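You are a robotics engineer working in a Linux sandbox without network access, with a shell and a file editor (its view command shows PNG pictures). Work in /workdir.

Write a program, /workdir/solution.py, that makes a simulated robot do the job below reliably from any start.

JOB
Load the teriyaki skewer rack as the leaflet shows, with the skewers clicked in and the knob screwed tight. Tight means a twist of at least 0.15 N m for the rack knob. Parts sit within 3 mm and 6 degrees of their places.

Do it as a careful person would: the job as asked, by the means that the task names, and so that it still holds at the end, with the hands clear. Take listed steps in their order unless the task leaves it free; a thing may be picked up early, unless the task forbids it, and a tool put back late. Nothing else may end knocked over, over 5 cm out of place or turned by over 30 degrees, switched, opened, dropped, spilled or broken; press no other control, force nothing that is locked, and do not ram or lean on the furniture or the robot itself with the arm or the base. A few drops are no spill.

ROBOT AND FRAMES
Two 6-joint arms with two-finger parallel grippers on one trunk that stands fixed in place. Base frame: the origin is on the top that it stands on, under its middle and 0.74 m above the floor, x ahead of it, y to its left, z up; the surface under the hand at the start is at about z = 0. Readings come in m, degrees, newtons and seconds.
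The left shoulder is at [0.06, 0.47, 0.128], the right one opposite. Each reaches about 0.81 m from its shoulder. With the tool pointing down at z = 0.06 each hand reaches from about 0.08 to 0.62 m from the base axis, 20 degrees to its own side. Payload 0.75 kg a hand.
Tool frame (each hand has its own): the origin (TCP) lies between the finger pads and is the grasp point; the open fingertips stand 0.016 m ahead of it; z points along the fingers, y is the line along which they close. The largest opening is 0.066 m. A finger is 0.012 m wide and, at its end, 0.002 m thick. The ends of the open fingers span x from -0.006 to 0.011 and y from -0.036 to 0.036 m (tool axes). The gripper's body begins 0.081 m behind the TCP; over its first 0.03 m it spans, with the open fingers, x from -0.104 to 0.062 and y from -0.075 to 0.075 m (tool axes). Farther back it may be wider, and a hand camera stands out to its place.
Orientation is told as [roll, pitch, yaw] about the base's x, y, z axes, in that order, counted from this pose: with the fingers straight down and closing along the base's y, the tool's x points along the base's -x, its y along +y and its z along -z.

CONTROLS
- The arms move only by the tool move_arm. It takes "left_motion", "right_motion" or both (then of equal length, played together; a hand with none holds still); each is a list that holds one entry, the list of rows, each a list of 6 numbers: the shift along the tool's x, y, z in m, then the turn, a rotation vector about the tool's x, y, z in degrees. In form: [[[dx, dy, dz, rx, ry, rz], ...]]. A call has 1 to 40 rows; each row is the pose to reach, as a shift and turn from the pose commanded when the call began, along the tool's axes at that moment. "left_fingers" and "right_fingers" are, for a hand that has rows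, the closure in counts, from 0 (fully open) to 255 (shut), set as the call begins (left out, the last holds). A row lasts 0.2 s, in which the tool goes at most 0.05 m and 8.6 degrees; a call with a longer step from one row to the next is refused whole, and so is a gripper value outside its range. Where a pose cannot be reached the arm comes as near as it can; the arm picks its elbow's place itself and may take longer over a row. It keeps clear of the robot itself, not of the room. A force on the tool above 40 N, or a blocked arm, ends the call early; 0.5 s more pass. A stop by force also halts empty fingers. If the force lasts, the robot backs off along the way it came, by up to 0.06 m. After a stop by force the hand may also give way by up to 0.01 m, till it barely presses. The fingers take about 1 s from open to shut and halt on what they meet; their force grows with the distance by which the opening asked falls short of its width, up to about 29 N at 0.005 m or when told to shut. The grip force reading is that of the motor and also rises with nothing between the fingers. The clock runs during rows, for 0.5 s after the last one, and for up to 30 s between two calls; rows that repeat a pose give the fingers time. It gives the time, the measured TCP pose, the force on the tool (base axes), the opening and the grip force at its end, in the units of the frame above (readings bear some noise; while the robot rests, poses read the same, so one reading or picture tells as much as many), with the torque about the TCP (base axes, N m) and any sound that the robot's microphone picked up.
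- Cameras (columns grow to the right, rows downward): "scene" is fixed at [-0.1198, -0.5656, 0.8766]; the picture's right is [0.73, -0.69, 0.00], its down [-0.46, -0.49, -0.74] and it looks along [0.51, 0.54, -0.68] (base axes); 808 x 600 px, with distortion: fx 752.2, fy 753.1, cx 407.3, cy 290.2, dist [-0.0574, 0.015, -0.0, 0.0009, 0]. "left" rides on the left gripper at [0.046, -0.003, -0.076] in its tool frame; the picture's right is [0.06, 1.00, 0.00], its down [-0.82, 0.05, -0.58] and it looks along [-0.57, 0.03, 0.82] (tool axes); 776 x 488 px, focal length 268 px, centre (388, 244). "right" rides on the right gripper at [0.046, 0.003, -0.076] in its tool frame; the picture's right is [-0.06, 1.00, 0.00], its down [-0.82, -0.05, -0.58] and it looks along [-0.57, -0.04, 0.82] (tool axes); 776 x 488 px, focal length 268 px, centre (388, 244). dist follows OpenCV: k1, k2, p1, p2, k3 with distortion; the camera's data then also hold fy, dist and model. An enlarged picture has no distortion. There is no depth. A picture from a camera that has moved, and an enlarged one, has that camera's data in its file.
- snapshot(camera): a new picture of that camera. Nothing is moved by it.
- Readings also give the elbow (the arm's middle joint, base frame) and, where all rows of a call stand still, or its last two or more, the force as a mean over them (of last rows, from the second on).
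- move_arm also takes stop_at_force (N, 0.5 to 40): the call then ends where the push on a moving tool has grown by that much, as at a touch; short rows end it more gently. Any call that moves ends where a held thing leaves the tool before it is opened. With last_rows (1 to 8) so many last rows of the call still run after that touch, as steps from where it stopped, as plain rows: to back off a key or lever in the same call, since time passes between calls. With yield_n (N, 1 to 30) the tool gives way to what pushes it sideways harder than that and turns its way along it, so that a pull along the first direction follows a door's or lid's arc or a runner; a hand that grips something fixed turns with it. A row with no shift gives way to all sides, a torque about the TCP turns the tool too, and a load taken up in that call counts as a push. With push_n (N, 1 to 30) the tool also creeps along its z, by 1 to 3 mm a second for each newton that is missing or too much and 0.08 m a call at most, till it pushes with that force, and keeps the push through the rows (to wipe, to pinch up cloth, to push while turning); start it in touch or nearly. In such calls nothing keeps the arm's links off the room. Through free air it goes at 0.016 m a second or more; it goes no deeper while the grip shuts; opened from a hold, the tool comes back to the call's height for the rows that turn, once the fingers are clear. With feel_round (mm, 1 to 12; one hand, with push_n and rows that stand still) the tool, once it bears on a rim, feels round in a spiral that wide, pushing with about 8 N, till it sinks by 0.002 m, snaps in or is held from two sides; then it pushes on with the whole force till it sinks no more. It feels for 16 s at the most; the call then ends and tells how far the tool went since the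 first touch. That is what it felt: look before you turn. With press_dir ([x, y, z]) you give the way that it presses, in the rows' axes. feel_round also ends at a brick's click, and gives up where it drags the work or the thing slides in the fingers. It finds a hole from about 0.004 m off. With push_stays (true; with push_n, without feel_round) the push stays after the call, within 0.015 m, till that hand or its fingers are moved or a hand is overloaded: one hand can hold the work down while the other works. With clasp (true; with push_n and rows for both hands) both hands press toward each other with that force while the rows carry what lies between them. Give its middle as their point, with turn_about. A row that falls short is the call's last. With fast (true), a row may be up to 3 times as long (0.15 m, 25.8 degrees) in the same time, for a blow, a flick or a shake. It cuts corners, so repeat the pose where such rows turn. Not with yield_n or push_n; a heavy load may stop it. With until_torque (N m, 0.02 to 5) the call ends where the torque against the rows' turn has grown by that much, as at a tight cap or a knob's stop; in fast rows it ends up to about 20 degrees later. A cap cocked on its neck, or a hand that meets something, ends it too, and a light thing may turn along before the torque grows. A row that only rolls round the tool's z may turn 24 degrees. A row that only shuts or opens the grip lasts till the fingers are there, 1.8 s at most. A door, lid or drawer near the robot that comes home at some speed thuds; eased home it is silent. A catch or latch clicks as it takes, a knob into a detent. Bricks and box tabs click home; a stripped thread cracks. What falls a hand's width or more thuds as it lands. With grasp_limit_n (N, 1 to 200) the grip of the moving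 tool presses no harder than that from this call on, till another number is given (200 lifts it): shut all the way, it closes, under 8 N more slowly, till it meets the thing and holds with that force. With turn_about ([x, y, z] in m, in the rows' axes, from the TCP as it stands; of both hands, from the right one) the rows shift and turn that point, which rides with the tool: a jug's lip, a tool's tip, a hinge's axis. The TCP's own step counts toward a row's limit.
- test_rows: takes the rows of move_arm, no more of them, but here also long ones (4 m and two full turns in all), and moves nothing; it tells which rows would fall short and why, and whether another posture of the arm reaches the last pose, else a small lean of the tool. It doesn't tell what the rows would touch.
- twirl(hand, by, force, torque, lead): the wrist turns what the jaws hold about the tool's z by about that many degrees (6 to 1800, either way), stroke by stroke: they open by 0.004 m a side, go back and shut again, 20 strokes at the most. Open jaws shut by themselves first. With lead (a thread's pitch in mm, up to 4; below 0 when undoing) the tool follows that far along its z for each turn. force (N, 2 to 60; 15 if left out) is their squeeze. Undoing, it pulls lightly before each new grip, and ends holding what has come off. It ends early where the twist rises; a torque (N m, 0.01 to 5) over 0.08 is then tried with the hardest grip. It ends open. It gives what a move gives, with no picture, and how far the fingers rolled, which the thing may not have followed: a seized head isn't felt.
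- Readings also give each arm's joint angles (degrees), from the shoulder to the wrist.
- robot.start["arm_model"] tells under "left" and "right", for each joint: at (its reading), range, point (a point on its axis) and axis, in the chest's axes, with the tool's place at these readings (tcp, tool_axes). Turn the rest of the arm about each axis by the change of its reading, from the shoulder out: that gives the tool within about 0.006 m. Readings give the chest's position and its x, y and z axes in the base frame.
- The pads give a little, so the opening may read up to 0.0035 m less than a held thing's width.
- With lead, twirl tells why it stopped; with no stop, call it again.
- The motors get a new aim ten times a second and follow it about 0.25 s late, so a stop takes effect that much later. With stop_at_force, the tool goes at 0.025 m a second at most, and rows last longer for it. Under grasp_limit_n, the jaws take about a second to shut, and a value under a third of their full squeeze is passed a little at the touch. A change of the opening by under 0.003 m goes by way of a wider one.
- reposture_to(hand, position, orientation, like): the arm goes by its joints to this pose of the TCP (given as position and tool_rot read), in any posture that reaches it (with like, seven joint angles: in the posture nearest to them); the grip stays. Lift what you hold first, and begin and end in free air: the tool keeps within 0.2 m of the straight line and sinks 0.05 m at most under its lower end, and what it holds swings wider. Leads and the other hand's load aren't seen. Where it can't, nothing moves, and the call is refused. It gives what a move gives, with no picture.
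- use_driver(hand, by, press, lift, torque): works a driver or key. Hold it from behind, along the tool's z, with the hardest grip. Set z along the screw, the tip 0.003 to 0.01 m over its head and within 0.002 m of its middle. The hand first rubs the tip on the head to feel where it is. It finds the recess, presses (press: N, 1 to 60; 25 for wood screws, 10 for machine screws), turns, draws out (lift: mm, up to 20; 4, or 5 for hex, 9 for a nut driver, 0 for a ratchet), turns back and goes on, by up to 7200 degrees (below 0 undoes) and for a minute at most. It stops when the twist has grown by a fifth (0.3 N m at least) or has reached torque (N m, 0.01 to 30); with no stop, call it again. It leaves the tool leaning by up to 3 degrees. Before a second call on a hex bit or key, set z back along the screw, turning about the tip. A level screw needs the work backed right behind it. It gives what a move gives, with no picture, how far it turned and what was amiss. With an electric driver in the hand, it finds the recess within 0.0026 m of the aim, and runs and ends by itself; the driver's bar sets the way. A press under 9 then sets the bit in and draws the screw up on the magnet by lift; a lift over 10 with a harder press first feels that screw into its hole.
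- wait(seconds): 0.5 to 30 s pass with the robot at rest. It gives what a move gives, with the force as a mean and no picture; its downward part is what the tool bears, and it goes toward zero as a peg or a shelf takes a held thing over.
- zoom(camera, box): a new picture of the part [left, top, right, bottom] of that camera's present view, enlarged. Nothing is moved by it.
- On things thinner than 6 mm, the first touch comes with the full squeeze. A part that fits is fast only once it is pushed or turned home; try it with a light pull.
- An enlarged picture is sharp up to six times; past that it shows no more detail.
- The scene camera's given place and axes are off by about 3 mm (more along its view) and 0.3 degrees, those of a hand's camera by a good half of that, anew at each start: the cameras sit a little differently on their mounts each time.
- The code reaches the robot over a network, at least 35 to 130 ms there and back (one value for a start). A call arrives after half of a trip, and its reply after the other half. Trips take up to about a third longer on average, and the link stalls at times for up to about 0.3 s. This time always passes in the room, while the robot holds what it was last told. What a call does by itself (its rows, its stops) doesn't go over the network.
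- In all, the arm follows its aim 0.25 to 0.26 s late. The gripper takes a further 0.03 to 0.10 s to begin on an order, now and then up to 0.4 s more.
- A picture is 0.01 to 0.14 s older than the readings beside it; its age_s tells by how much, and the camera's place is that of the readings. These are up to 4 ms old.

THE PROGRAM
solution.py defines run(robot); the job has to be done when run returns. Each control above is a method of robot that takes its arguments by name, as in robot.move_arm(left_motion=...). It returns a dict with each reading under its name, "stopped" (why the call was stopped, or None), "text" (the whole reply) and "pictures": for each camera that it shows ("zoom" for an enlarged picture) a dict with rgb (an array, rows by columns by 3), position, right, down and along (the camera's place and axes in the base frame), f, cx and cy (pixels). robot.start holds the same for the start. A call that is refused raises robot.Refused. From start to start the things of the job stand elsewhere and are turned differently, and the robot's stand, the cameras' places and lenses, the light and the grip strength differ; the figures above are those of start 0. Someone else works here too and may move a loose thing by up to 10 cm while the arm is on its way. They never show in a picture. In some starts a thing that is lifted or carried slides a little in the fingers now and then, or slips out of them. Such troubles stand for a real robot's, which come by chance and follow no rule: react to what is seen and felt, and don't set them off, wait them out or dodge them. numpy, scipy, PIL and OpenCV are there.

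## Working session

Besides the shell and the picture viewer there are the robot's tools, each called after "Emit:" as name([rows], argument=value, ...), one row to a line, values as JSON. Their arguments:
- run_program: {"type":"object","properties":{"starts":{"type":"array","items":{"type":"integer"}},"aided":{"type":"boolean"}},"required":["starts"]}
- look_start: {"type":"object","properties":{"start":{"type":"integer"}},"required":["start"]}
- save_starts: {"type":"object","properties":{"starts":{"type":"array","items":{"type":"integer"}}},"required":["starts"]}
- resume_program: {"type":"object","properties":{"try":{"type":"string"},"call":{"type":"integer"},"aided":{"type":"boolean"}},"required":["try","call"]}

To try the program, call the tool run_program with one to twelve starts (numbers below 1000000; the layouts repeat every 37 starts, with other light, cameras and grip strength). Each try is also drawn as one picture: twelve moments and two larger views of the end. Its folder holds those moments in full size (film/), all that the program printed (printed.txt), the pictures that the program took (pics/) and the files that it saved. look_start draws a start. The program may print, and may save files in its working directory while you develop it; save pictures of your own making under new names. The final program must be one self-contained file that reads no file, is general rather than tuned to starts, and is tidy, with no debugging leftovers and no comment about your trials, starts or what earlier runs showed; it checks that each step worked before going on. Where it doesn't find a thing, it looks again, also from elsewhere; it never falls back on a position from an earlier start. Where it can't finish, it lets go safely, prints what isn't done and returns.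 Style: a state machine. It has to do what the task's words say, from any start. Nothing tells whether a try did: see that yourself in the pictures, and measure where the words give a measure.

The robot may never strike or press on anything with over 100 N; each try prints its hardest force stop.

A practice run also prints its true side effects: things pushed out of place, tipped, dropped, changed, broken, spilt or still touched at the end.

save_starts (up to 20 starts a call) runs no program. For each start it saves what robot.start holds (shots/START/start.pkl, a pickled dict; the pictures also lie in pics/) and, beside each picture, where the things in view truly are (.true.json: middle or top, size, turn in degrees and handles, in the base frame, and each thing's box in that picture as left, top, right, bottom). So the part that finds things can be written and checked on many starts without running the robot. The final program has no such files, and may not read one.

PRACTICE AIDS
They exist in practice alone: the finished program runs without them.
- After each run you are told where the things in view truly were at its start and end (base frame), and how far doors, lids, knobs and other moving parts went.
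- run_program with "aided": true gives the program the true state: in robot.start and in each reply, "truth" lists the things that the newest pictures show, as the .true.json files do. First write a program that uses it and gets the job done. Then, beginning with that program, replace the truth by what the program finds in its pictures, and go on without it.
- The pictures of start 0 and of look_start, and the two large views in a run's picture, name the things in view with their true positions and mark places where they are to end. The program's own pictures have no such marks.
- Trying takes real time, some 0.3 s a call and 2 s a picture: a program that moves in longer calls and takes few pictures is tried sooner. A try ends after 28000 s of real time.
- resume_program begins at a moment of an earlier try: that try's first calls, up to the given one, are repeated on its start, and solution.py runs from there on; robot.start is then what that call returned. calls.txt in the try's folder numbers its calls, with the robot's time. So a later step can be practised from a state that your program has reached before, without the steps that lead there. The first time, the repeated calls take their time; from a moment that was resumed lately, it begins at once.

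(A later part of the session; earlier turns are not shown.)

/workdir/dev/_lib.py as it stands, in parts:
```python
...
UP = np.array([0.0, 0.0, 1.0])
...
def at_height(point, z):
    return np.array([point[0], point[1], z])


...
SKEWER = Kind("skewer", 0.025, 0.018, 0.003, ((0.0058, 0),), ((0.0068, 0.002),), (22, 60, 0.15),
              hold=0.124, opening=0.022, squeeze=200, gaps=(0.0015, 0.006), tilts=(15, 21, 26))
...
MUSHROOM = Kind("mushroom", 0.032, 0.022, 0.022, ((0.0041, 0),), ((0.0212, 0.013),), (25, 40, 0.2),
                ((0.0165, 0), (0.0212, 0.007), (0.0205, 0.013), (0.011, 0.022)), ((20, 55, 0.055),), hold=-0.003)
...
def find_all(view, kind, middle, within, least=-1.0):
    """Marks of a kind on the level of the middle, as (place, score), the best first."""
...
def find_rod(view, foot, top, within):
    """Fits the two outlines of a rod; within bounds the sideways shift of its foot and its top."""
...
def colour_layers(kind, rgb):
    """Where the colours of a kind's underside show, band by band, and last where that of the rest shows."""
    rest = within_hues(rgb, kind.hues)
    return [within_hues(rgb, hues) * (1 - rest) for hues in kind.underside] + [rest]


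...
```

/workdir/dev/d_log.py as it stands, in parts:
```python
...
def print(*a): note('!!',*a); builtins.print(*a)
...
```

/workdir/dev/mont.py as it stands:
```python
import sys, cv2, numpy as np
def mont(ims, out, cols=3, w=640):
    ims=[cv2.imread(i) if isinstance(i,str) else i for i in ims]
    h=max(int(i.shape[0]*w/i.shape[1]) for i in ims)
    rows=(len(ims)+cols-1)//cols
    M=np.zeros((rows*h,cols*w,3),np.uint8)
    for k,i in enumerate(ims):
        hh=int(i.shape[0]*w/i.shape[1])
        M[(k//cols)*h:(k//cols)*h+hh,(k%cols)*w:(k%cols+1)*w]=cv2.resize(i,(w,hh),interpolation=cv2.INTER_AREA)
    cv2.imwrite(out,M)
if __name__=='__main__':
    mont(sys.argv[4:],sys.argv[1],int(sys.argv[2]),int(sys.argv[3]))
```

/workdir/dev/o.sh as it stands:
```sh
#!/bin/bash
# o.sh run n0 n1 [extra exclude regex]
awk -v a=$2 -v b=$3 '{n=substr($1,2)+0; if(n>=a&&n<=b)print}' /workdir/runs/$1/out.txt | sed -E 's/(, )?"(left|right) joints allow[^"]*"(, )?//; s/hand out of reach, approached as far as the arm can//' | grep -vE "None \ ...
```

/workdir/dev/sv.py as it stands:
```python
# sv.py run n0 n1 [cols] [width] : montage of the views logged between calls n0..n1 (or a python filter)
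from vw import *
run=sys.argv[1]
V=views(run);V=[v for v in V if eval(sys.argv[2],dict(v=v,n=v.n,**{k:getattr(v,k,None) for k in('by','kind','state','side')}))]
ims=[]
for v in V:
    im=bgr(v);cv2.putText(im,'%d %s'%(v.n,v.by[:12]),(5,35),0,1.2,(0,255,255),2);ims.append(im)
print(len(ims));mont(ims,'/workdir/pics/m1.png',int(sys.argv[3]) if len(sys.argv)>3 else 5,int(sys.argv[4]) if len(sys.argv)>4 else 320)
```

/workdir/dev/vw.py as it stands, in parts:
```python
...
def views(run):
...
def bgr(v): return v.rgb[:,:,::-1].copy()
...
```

```bash
cd /workdir/dev && cat > t18.py <<'E'
from vw import *
B=SKEWER._replace(surround=(),hues=None)
for s,lo,hi in ((40,55,120),(41,55,118),(43,55,118),(37,55,130),(45,55,130),(48,55,130)):
    print('==',s)
    for v in views(f'031_start{s}'):
        if v.by=='scan' and lo<v.n<hi:
            o=[]
            for i,(p,sc) in enumerate(itertools.islice(find_all(v,B,at_height(v.args[0],.025),v.args[1]+.02,.25),14)):
                sup=find_rod(v,p+.01*UP,p+.1*UP,(.002,.006))[2]
                if sup>.2: o.append('#%d(%.0f,%.0f) %.2f/%.2f'%(i,*p[:2]*1e3,sc,sup))
            if o: print(v.n,*o)
E
python t18.py
```

```text
== 40
58 #0(343,148) 0.45/0.37 #1(342,146) 0.43/0.32 #4(340,146) 0.34/0.32
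60 #0(420,286) 0.47/0.65 #1(418,370) 0.47/0.56 #2(419,284) 0.46/0.66 #3(420,326) 0.46/0.55 #4(418,328) 0.45/0.56 #5(418,326) 0.44/0.56 #6(420,368) 0.44/0.56 #7(418,368) 0.43/0.57
62 #0(418,368) 0.47/0.70 #1(420,368) 0.46/0.68 #2(420,326) 0.46/0.45 #3(419,370) 0.43/0.67 #12(416,381) 0.31/0.27
64 #2(274,471) 0.66/0.24 #4(419,370) 0.48/0.34 #5(419,368) 0.43/0.34
66 #10(173,466) 0.26/0.23
68 #5(241,309) 0.27/0.21 #8(242,307) 0.27/0.20
78 #0(420,284) 0.44/0.50 #1(419,284) 0.42/0.49 #2(419,325) 0.42/0.64 #3(419,286) 0.41/0.47 #4(420,327) 0.39/0.58 #5(419,328) 0.36/0.48 #6(418,327) 0.34/0.48
109 #1(376,201) 0.45/0.36
111 #0(420,326) 0.47/0.46 #1(418,326) 0.44/0.45 #2(418,328) 0.42/0.46 #10(376,201) 0.32/0.47 #11(404,159) 0.31/0.24 #13(402,156) 0.30/0.47
113 #0(376,202) 0.48/0.54 #1(344,148) 0.45/0.39 #3(342,146) 0.40/0.40 #7(340,146) 0.32/0.45 #8(365,-7) 0.31/0.20 #10(366,-9) 0.30/0.21
115 #2(342,145) 0.39/0.20 #7(345,144) 0.35/0.21
117 #1(427,199) 0.48/0.23
119 #0(420,326) 0.47/0.56 #1(420,368) 0.46/0.54 #2(418,370) 0.46/0.55 #3(418,326) 0.44/0.57 #4(419,328) 0.44/0.58 #5(418,368) 0.42/0.55 #7(375,199) 0.39/0.54
== 41
60 #0(411,360) 0.50/0.55 #1(412,358) 0.48/0.55 #2(412,316) 0.48/0.63 #3(410,276) 0.46/0.58 #4(411,274) 0.46/0.67 #5(410,318) 0.46/0.57 #6(411,276) 0.44/0.63 #12(391,404) 0.30/0.24
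62 #0(412,359) 0.47/0.71 #1(411,361) 0.45/0.59 #7(410,372) 0.28/0.25 #8(429,383) 0.28/0.38 #10(418,372) 0.26/0.33
64 #1(272,467) 0.56/0.37 #3(411,359) 0.44/0.54 #4(412,361) 0.41/0.52
68 #0(205,319) 0.69/0.31 #3(203,317) 0.39/0.29 #6(266,312) 0.29/0.27 #7(192,320) 0.28/0.34 #9(207,322) 0.26/0.36 #11(219,322) 0.25/0.42
78 #0(412,275) 0.44/0.63 #1(410,277) 0.42/0.53 #2(412,318) 0.41/0.67 #3(411,319) 0.39/0.43 #4(412,316) 0.38/0.61 #5(411,316) 0.34/0.69 #6(411,318) 0.34/0.52 #7(411,276) 0.33/0.56
109 #0(369,214) 0.47/0.40 #1(411,318) 0.46/0.57 #2(412,316) 0.46/0.54
111 #0(369,215) 0.44/0.52
113 #1(369,215) 0.46/0.49
115 #1(389,187) 0.45/0.30 #2(389,189) 0.40/0.21 #10(386,188) 0.30/0.26
117 #0(411,316) 0.50/0.60 #1(411,360) 0.49/0.58 #2(413,358) 0.48/0.57 #3(410,318) 0.46/0.56 #6(368,213) 0.37/0.49
== 43
58 #13(372,132) 0.26/0.27
60 #0(415,320) 0.52/0.64 #1(412,364) 0.47/0.63 #2(414,362) 0.47/0.62 #3(415,278) 0.47/0.67 #4(414,280) 0.46/0.59 #5(413,322) 0.46/0.60 #6(415,280) 0.45/0.66 #12(396,408) 0.30/0.21
62 #0(414,362) 0.47/0.73 #1(412,363) 0.44/0.61 #2(413,364) 0.43/0.68 #11(410,375) 0.30/0.20
64 #6(413,362) 0.49/0.43 #7(413,364) 0.47/0.42
78 #0(416,278) 0.42/0.58 #1(415,280) 0.42/0.54 #2(414,320) 0.41/0.64 #3(414,278) 0.40/0.58 #4(413,322) 0.39/0.42 #5(415,320) 0.38/0.61 #6(414,322) 0.38/0.46 #7(415,321) 0.37/0.68
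109 #0(413,321) 0.47/0.62 #1(414,320) 0.47/0.57 #2(377,213) 0.45/0.44
111 #0(377,213) 0.40/0.45
113 #0(376,215) 0.46/0.42 #12(374,137) 0.28/0.23
115 #1(403,187) 0.44/0.37
117 #0(415,320) 0.51/0.63 #1(413,364) 0.49/0.62 #2(414,362) 0.49/0.61 #3(414,322) 0.46/0.62 #4(376,212) 0.40/0.52 #10(397,408) 0.31/0.22
== 37
58 #4(384,120) 0.36/0.20 #10(357,144) 0.27/0.24
60 #0(410,324) 0.44/0.61 #1(410,322) 0.44/0.61 #2(409,283) 0.44/0.57 #3(409,280) 0.43/0.65 #4(409,364) 0.41/0.53 #5(409,366) 0.38/0.56
62 #0(410,367) 0.46/0.65 #1(411,365) 0.42/0.69 #2(409,366) 0.37/0.65 #13(407,378) 0.30/0.25
64 #2(289,466) 0.49/0.26 #4(410,367) 0.41/0.39 #5(409,365) 0.40/0.41
78 #0(411,281) 0.43/0.51 #1(409,322) 0.39/0.64 #2(409,281) 0.39/0.52 #3(411,324) 0.38/0.63 #4(409,283) 0.38/0.47 #5(410,325) 0.37/0.46 #6(410,280) 0.36/0.52
109 #0(345,202) 0.47/0.37 #12(308,155) 0.26/0.22
111 #4(345,201) 0.35/0.40 #10(351,144) 0.27/0.30 #13(362,156) 0.25/0.23
113 #3(345,202) 0.36/0.46 #6(385,120) 0.33/0.22 #13(370,152) 0.26/0.20
115 #4(345,203) 0.38/0.23
117 #0(390,196) 0.51/0.23 #1(388,193) 0.45/0.39
121 #0(410,326) 0.45/0.55 #1(409,323) 0.44/0.56 #2(411,366) 0.41/0.56 #3(410,365) 0.41/0.57 #5(410,367) 0.39/0.57 #7(348,210) 0.35/0.27 #9(344,200) 0.35/0.34
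125 #2(289,466) 0.49/0.25 #4(410,368) 0.45/0.42 #5(409,366) 0.42/0.45
129 #0(410,368) 0.45/0.68 #1(410,366) 0.42/0.67 #8(406,379) 0.31/0.25
== 45
58 #0(336,153) 0.46/0.38 #8(332,151) 0.33/0.43
60 #1(411,289) 0.48/0.62 #2(410,373) 0.47/0.52 #3(412,291) 0.47/0.63 #4(409,374) 0.47/0.53 #5(411,331) 0.47/0.61 #6(410,333) 0.46/0.61 #7(410,291) 0.45/0.59 #9(409,331) 0.40/0.55 #13(414,278) 0.32/0.25
62 #0(410,373) 0.49/0.73 #1(411,332) 0.47/0.51 #2(409,375) 0.45/0.73 #4(411,333) 0.39/0.50
64 #3(409,375) 0.45/0.37 #4(409,374) 0.44/0.39
68 #0(208,355) 0.65/0.36 #3(205,354) 0.33/0.45 #7(215,347) 0.27/0.36 #10(195,358) 0.25/0.47
78 #0(410,292) 0.45/0.47 #1(412,290) 0.45/0.48 #2(410,331) 0.42/0.61 #3(411,333) 0.42/0.61 #4(410,290) 0.40/0.49 #5(410,334) 0.39/0.47 #6(410,333) 0.39/0.53
109 #1(410,373) 0.46/0.45 #2(410,333) 0.45/0.58 #3(409,374) 0.44/0.48 #4(411,331) 0.44/0.58
== 48
60 #1(391,278) 0.48/0.61 #2(388,363) 0.48/0.55 #3(390,320) 0.48/0.55 #4(390,279) 0.47/0.58 #5(389,321) 0.44/0.60 #6(390,362) 0.44/0.55 #8(409,413) 0.33/0.20 #12(409,418) 0.32/0.26 #13(411,413) 0.32/0.20
64 #1(294,453) 0.54/0.31 #2(389,361) 0.51/0.69 #3(388,363) 0.45/0.66 #12(289,468) 0.31/0.31
68 #0(179,339) 0.63/0.31 #9(193,341) 0.26/0.45 #10(179,348) 0.26/0.43
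78 #0(391,278) 0.44/0.50 #1(390,279) 0.43/0.47 #2(391,321) 0.40/0.62 #3(390,320) 0.40/0.60 #4(389,321) 0.39/0.60 #5(389,322) 0.38/0.47 #6(389,319) 0.37/0.64 #7(389,278) 0.36/0.50
109 #0(352,215) 0.52/0.38 #2(389,321) 0.48/0.56 #3(390,320) 0.47/0.54 #13(360,153) 0.29/0.30
111 #0(353,215) 0.55/0.36 #1(389,322) 0.49/0.57 #2(390,320) 0.47/0.56
113 #0(352,216) 0.50/0.32 #9(357,17) 0.32/0.21
117 #8(306,144) 0.36/0.20
119 #1(351,213) 0.49/0.52 #2(389,320) 0.49/0.51 #3(388,363) 0.46/0.57 #4(389,362) 0.44/0.56 #5(388,321) 0.43/0.63 #9(409,413) 0.33/0.21 #11(407,416) 0.32/0.28 #12(411,413) 0.31/0.21 #13(413,415) 0.31/0.23
121 #0(178,339) 0.63/0.28 #12(192,341) 0.26/0.40
125 #1(294,453) 0.56/0.29 #2(389,361) 0.52/0.69 #3(390,363) 0.44/0.68 #4(388,363) 0.43/0.64 #13(289,467) 0.30/0.36
```

```bash
cd /workdir/dev && f(){ echo == $1; H=2000 W=110 ./o.sh 031_start$1 0 2000 "lags|held \[|probe|heard|pile \[|seen|-- |rack \[|stance|>>" | awk "/DROP $2/{p=1} /===== $3/{p=0} p" | grep -v "=====" | uniq -f1 | awk '!($2=="measure" && last=="measure"){print} {last=$2}' | head -${4:-40}; }; f 43 broccoli 15 40; f 48 mushroom 17 36; f 44 mushroom 17 12; f 38 mushroom 17 22
```

```text
== 43
[624] DROP broccoli 0.18 [382.03 11.13 235.26]
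[624] !! thread: INJECTED: the held thing left the tool
[653] truth broccoli crown [377. 20. 19.] tilt 56
[659] fit [382.52 17.3 18.68] tilt 60 35 0.75
[660] rescue [274.52 20. -0.01 -40.74] spin -33
[672] gripped [ 1.3 -1.75 3.58] 0.0396 [-50.38 35.51 77.75 -13.94 53.19 36.82]
[674] put [225. 80. 0.] 0 1
[693] set down [ 0.94 -2.79 -3.41] [-67.07 35.07 79.63 0.56 87.27 -5.84]
[701] grasp left [234.61 85.61 45. ] 15 50
[708] fit [219.08 84.35 20.66] tilt 48 -10 0.68
[710] truth broccoli crown [217. 86. 18.] tilt 57
[716] fit [222.94 83.38 18.12] tilt 42 -17 0.77
[716] measure broccoli [230.5 82.19 13.35] [0.49 0.36] 2.76
[717] rescue [-16.61 -10. -0.01 41.72] spin 49
[734] gripped [-0.36 1.35 1.07] 0.0361 [-63.58 25.21 94.54 -7.16 69.73 -49.42]
[736] put [225. 80. 0.] 0 1
[754] set down [ 3.47 -3. -2.58] [-66.85 10.26 126.21 1.23 12.92 -6.24]
[762] grasp left [238.54 94.61 45. ] 15 25
[769] fit [242.87 86.68 17.9 ] tilt 74 12 0.77
[771] truth broccoli crown [239. 89. 16.] tilt 77
[777] fit [244.08 85.43 15.6 ] tilt 75 8 0.81
[778] rescue [ 8.26 0. -0.01 68. ] spin 71
[790] gripped [-0.58 -0.1 -0.11] 0.0427 [-64.44 22.53 99.15 0.49 60.38 -78.59]
[792] put [225. 80. 0.] 25 1
[806] set down [ 0.28 -0.2 0.47] [ -84.08 17.1 139.08 128.23 53.6 -165.4 ]
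[814] grasp left [223.89 95.27 45. ] 15 25
[821] fit [206.91 96.41 18.98] tilt 15 129 0.78
[821] measure broccoli [208.88 89.8 37.64] [0.32 0.32] 1.95
[825] !! pick: the hand has met something
[829] !! GIVE UP broccoli 1
== 48
[377] DROP mushroom 0.6 [290.78 78.4 234.26]
[377] !! thread: INJECTED: the held thing left the tool
[407] truth mushroom cap [241. 48. 11.] tilt 180
[413] fit [241.35 47.07 12.85] tilt 178 54 0.36
[415] rescue [129.19 -30. -0. 98. ] spin -164
[427] gripped [ 0.65 -2.04 2.02] 0.0413 [-71.27 16.69 115.67 27.7 22.04 132.83]
[437] put [200. 155. 0.] -25 1
[451] set down [ 0.1 -0.59 0.08] [ -42.37 10.62 154.11 -125.25 58.28 163.57]
[459] truth mushroom cap [206. 113. 15.] tilt 150
[465] fit [207.34 112.09 16.6 ] tilt 152 171 0.69
[466] rescue [170.73 -40. -0. 108. ] spin -121
[479] gripped [-0.97 -1.44 -0.13] 0.0416 [-87.11 15.48 122.65 56.32 48.4 58.44]
[481] put [200. 155. 0.] -25 1
[482] !! put_down: the arm fell short
[487] put [200. 155. 0.] -50 1
[502] set down [-0.24 -0.12 -0.23] [-33.92 17.3 138.87 -87.21 66.85 151.05]
[512] !! GIVE UP mushroom 1
== 44
[380] DROP mushroom 0.07 [244.36 8.37 234.27]
[380] !! thread: INJECTED: the held thing left the tool
[401] truth mushroom cap [ 229. -151. 21.] tilt 0
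[407] fit [224.79 -90.29 19.03] tilt 27 59 0.4
[407] measure mushroom [ 213.13 -117.78 28.82] [0.07 0.06] 8.53
[408] rescue [59.35 0. -0. 27.07] spin -7
[421] gripped [-1.3 1.75 0.29] 0.0 [ 66.57 20.03 102.07 0.68 57.18 10.6 ]
[421] !! inspect: the fingers have missed the mushroom
[450] grasp left [223.13 -16.67 32. ] 15 -50
[457] fit [266.83 28.77 50. ] tilt 18 80 0.99
[457] measure mushroom [232.54 -11.02 31.58] [0.45 0.45] 0.31
[464] at grasp [ 0.36 -0.76 1.23] [ 1.4 -1.1 3.8]
== 38
[427] DROP mushroom 0.63 [296.23 36.15 234.44]
[427] !! thread: INJECTED: the held thing left the tool
[447] truth chicken chunk [240. 327. 20.] tilt 0
[453] fit [304.32 569.27 30.06] tilt 79 -78 0.57
[453] !! inspect: there is no room to take the mushroom
[470] truth broccoli crown [ 373. -222. 29.] tilt 0
[476] fit [ 471.54 -220.95 5.83] tilt 111 -95 -0.84
[476] measure mushroom [ 461.46 -257.24 33. ] [-0. 0.] 0.0
[476] !! inspect: the mushroom cannot be measured
[505] grasp left [ 235.74 -157.6 32. ] 23 0
[512] fit [237.33 -87.3 50. ] tilt 24 128 1.0
[512] measure mushroom [ 240.25 -149.22 32.59] [0.4 0.39] 0.07
[519] at grasp [-0.17 0.25 1.03] [-3.6 11.7 1.8]
[522] truth mushroom cap [ 228. -155. 22.] [ -0.85 -14.1 10.19] tilt 1 yaw 153
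[526] truth mushroom cap [323. 97. 226.] [ -0.83 -10.91 8.93] tilt 0 yaw 154
[527] truth mushroom cap [323. 97. 226.] [ -0.83 -10.83 8.83] tilt 0 yaw 154
[527] rod ahead [-0.16 -0.12 0. ] [-0.16 -0.12 0. ] 0.74
```

```bash
cd /workdir/dev && python sv.py 031_start43 "(775<n<830 and by!='sight' and by!='sight_rod') or n in(729,730,731,732)" 3 600
```

```text
7
```

View /workdir/pics/m1.png

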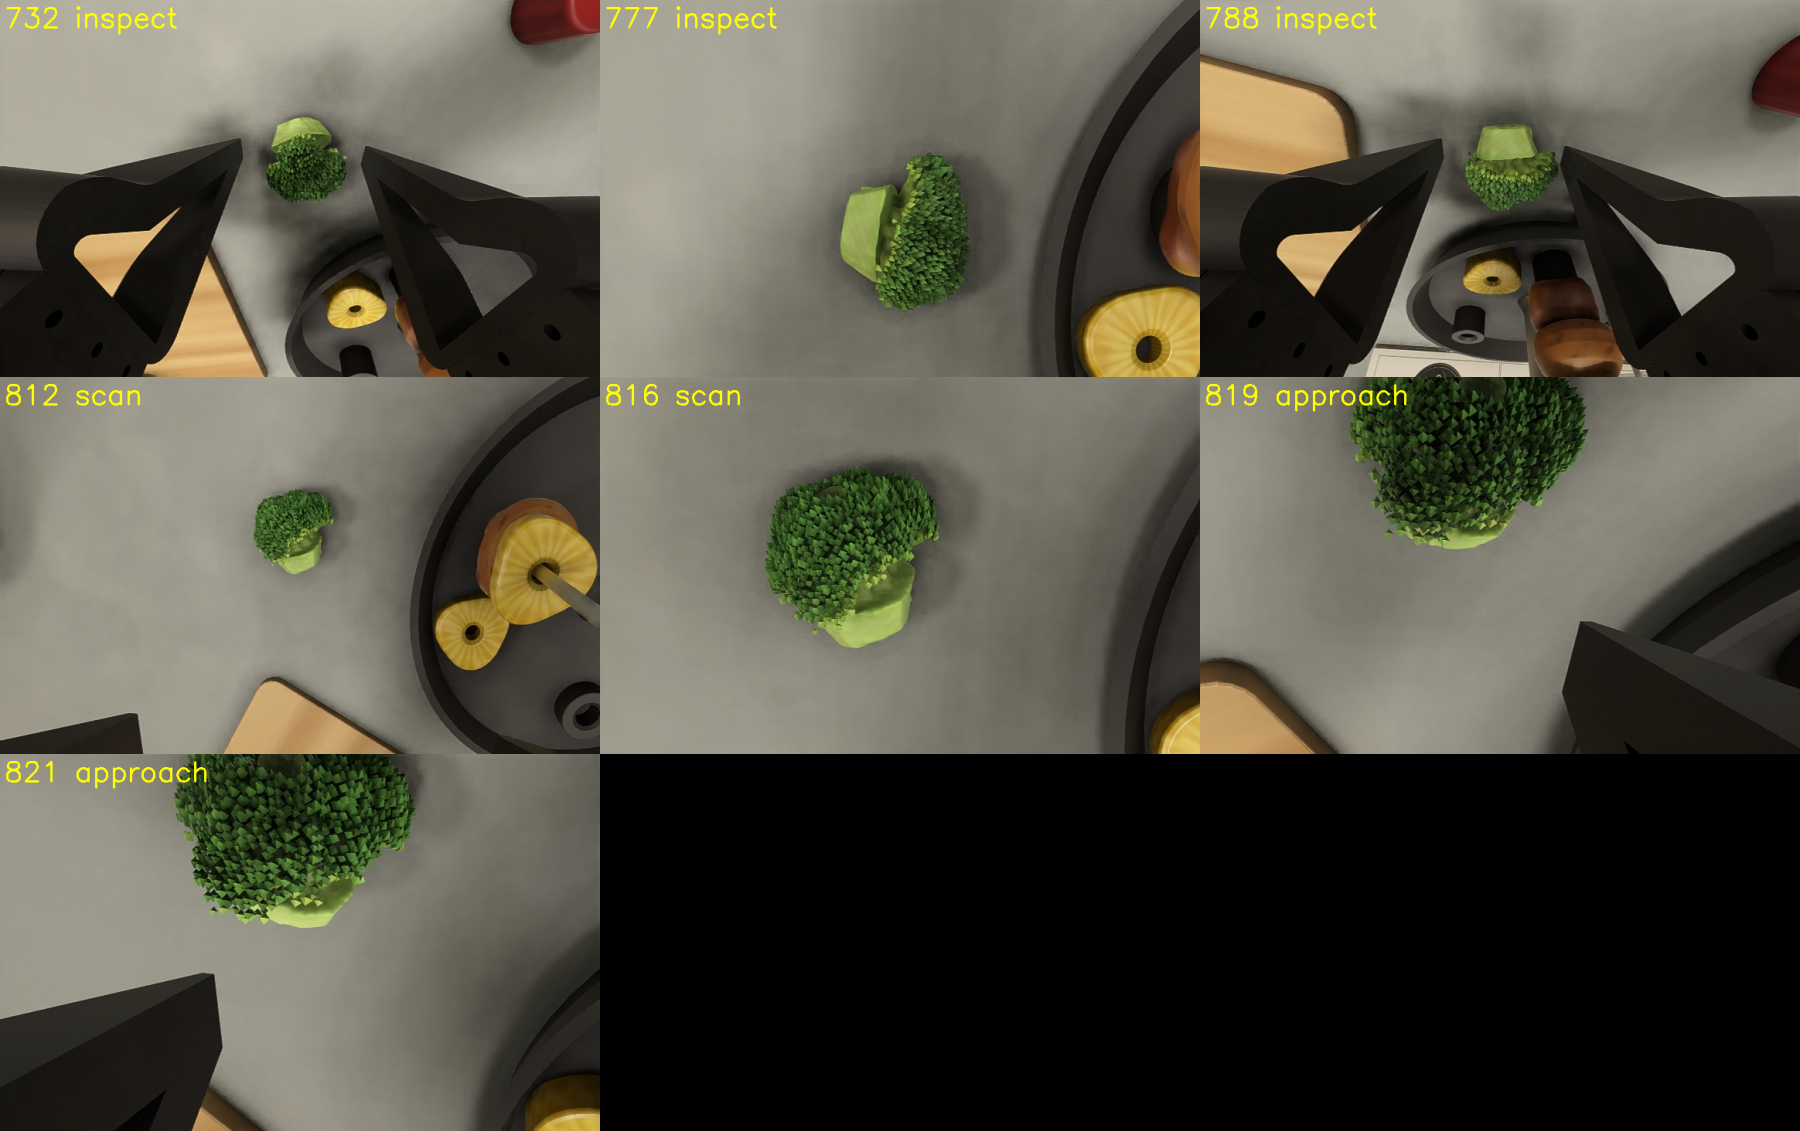

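```bash
cd /workdir/dev && cat ../runs/029_*/out.txt ../runs/030_*/out.txt ../runs/031_*/out.txt | python -c "
import sys,re,collections,numpy as np
D=collections.defaultdict(list)
for l in sys.stdin:
    m=re.match(r'\[\d+\] measure (\w+) \[(.*?)\] \[(.*?)\] (\S+)',l)
    if m: D[m[1]].append((min(map(float,m[3].split())),float(m[4])))
for k,v in D.items():
    print(k,len(v),'low',sorted(v)[:14]); print('    miss',sorted(v,key=lambda x:-x[1])[:10])
"
```

```text
rack 306 low [(0.31, 0.08), (0.32, 0.12), (0.33, 0.07), (0.33, 0.08), (0.33, 0.09), (0.33, 0.18), (0.33, 0.2), (0.34, 0.05), (0.34, 0.06), (0.34, 0.09), (0.34, 0.1), (0.34, 0.37), (0.35, 0.0), (0.35, 0.01)]
    miss [(0.47, 0.62), (0.46, 0.61), (0.46, 0.57), (0.46, 0.53), (0.41, 0.49), (0.41, 0.45), (0.34, 0.37), (0.49, 0.37), (0.48, 0.37), (0.49, 0.36)]
skewer 122 low [(0.33, 0.04), (0.33, 0.04), (0.33, 0.2), (0.33, 0.22), (0.33, 0.24), (0.33, 0.28), (0.34, 0.03), (0.34, 0.1), (0.34, 0.2), (0.34, 0.22), (0.35, 0.04), (0.35, 0.11), (0.35, 0.12), (0.35, 0.13)]
    miss [(0.44, 1.24), (0.46, 1.23), (0.37, 0.47), (0.37, 0.46), (0.39, 0.44), (0.36, 0.43), (0.37, 0.34), (0.36, 0.32), (0.33, 0.28), (0.42, 0.28)]
chicken 156 low [(0.0, 3.02), (0.02, 7.4), (0.06, 3.26), (0.09, 0.72), (0.12, 3.25), (0.14, 0.07), (0.15, 0.15), (0.19, 1.61), (0.23, 3.35), (0.23, 8.87), (0.29, 0.12), (0.3, 0.09), (0.36, 0.04), (0.36, 0.07)]
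    miss [(0.23, 8.87), (0.02, 7.4), (0.23, 3.35), (0.06, 3.26), (0.12, 3.25), (0.0, 3.02), (0.19, 1.61), (0.09, 0.72), (0.6, 0.38), (0.6, 0.38)]
mushroom 133 low [(-0.0, 0.0), (0.02, 1.14), (0.04, 4.08), (0.05, 0.75), (0.06, 8.53), (0.22, 0.22), (0.22, 1.16), (0.24, 0.29), (0.24, 0.55), (0.25, 0.47), (0.25, 0.62), (0.27, 0.04), (0.27, 1.3), (0.28, 0.81)]
    miss [(0.06, 8.53), (0.04, 4.08), (0.28, 2.13), (0.27, 1.3), (0.22, 1.16), (0.02, 1.14), (0.28, 0.81), (0.05, 0.75), (0.48, 0.71), (0.25, 0.62)]
pineapple 127 low [(0.02, 1.55), (0.03, 0.04), (0.07, 2.88), (0.07, 5.68), (0.21, 1.02), (0.21, 1.69), (0.25, 3.12), (0.26, 2.85), (0.28, 1.51), (0.37, 0.06), (0.38, 0.21), (0.39, 0.03), (0.39, 0.08), (0.39, 0.2)]
    miss [(0.07, 5.68), (0.25, 3.12), (0.07, 2.88), (0.26, 2.85), (0.21, 1.69), (0.02, 1.55), (0.28, 1.51), (0.21, 1.02), (0.46, 0.53), (0.46, 0.53)]
broccoli 100 low [(0.32, 1.95), (0.33, 0.09), (0.36, 2.76), (0.39, 1.07), (0.4, 1.51), (0.41, 0.6), (0.42, 1.53), (0.42, 2.83), (0.46, 0.04), (0.47, 0.03), (0.47, 0.38), (0.49, 0.41), (0.5, 0.11), (0.51, 0.26)]
    miss [(0.42, 2.83), (0.36, 2.76), (0.32, 1.95), (0.42, 1.53), (0.4, 1.51), (0.39, 1.07), (0.41, 0.6), (0.68, 0.5), (0.64, 0.47), (0.49, 0.41)]
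spider 22 low [(0.26, 0.45), (0.31, 0.01), (0.31, 0.05), (0.32, 0.01), (0.32, 0.1), (0.33, 0.13), (0.35, 0.2), (0.37, 0.02), (0.37, 0.1), (0.37, 0.12), (0.4, 0.02), (0.42, 0.01), (0.43, 0.13), (0.44, 0.01)]
    miss [(0.26, 0.45), (0.35, 0.2), (0.47, 0.14), (0.33, 0.13), (0.43, 0.13), (0.37, 0.12), (0.52, 0.12), (0.37, 0.1), (0.32, 0.1), (0.47, 0.1)]
knob 24 low [(0.39, 0.13), (0.39, 0.25), (0.41, 0.01), (0.41, 0.21), (0.42, 0.66), (0.43, 0.09), (0.43, 0.11), (0.43, 0.24), (0.43, 0.34), (0.43, 0.43), (0.44, 0.03), (0.44, 0.03), (0.46, 0.01), (0.46, 0.02)]
    miss [(0.42, 0.66), (0.43, 0.43), (0.49, 0.39), (0.43, 0.34), (0.39, 0.25), (0.43, 0.24), (0.49, 0.22), (0.41, 0.21), (0.49, 0.14), (0.39, 0.13)]
```

```bash
cd /workdir/dev && cat t13.py | head -30; cat > t19.py <<'E'
from vw import *
ims=[]
for r,ns in (('031_start48',(407,459,510)),):
    for v in views(r):
        if v.n in ns or (v.by=='scan' and 503<v.n<513):
            L=colour_layers(MUSHROOM,cv2.GaussianBlur(v.rgb/v.cast,(0,0),2)); ims+=[bgr(v),(np.dstack([L[0],0*L[0],L[1]])*255).astype(np.uint8)]
ims=[cv2.resize(i,(520,327)) for i in ims]
cv2.imwrite('/workdir/pics/m1.png',np.vstack([np.hstack(ims[0::2]),np.hstack(ims[1::2])]))
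E
python t19.py; grep -E "measure mushroom.*\[0.2[0-9]* |measure mushroom.* 0.2[0-9 ]*\]" ../runs/0{29,30,31}_*/out.txt | cut -c9-130
```

```text
from vw import *
import time
K={k.name:k for k in PARTS}
C=pickle.load(open('fallen.pkl','rb')); VV={r:views(r) for r in {c[0] for c in C}}; seen=set(); ims=[];S={}
for r,n,c in(('030_start39',180,(.0,-.012)),('030_start40',198,(-.015,.025)),('030_start46',196,(.03,.018)),('030_start38',192,(0,-.005))):
    i=[i for i,v in enumerate(VV[r]) if v.n==n][0]; C.append((r,i,'knob',VV[r][i].args[0]+np.r_[c,0],90))
for r,i,name,c,tilt in sorted(C,key=lambda c:(c[2],c[4])):
    key=(r,name,tilt)
    if key in seen: continue
    seen.add(key); V=VV[r][i:i+2]; k=K[name]
    g,sc=next(find_blobs(V[0],k,at_height(c,.025),.03),(at_height(c,.025),0))
    t=time.time(); p,a,s=fit_body(k,V,g,[]); t=time.time()-t
    th=np.degrees(np.arccos(a[2]))
    if tilt==0: S.setdefault(name,[]).append((round(sc,1),round(th),round(float(s),1),round((p-c)[2]*1e3)))
    else:
        im=plan(V[0],p,.036,p[2],.0005)[:144,:144]; cv2.putText(im,f't{tilt}>{th:.0f} z{(p-c)[2]*1e3:.0f}',(2,12),0,.45,(255,0,0)); cv2.putText(im,f'{sc:.2f} {s:.2f}',(2,140),0,.45,(255,0,0))
        cv2.arrowedLine(im,(72,72),(int(72+a[0]*55),int(72-a[1]*55)),(255,0,255),1); ims.append(im)
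    for v in V: del v._rgb
for k in S: print(k,S[k])
print(t)
mont(ims,'/workdir/pics/m1.png',10,144)
031_start40/out.txt:[486] measure mushroom [295.43  31.52  26.2 ] [0.26 0.24] 0.29
031_start40/out.txt:[486] measure mushroom [294.98  31.08  25.03] [0.25 0.25] 0.47
031_start42/out.txt:[397] measure mushroom [308.96 102.36  24.81] [0.45 0.24] 0.55
031_start42/out.txt:[397] measure mushroom [309.3  101.9   24.99] [0.45 0.22] 1.16
031_start42/out.txt:[427] measure mushroom [309.   102.25  24.81] [0.42 0.25] 0.62
031_start42/out.txt:[427] measure mushroom [310.85 106.28  35.56] [0.44 0.22] 0.22
031_start47/out.txt:[332] measure mushroom [346.81  74.12  40.26] [0.47 0.28] 0.81
031_start47/out.txt:[332] measure mushroom [347.29  71.43  37.52] [0.45 0.27] 1.3
031_start47/out.txt:[362] measure mushroom [346.98  74.79  39.15] [0.48 0.27] 0.04
031_start47/out.txt:[362] measure mushroom [347.47  72.03  36.44] [0.46 0.28] 2.13
```

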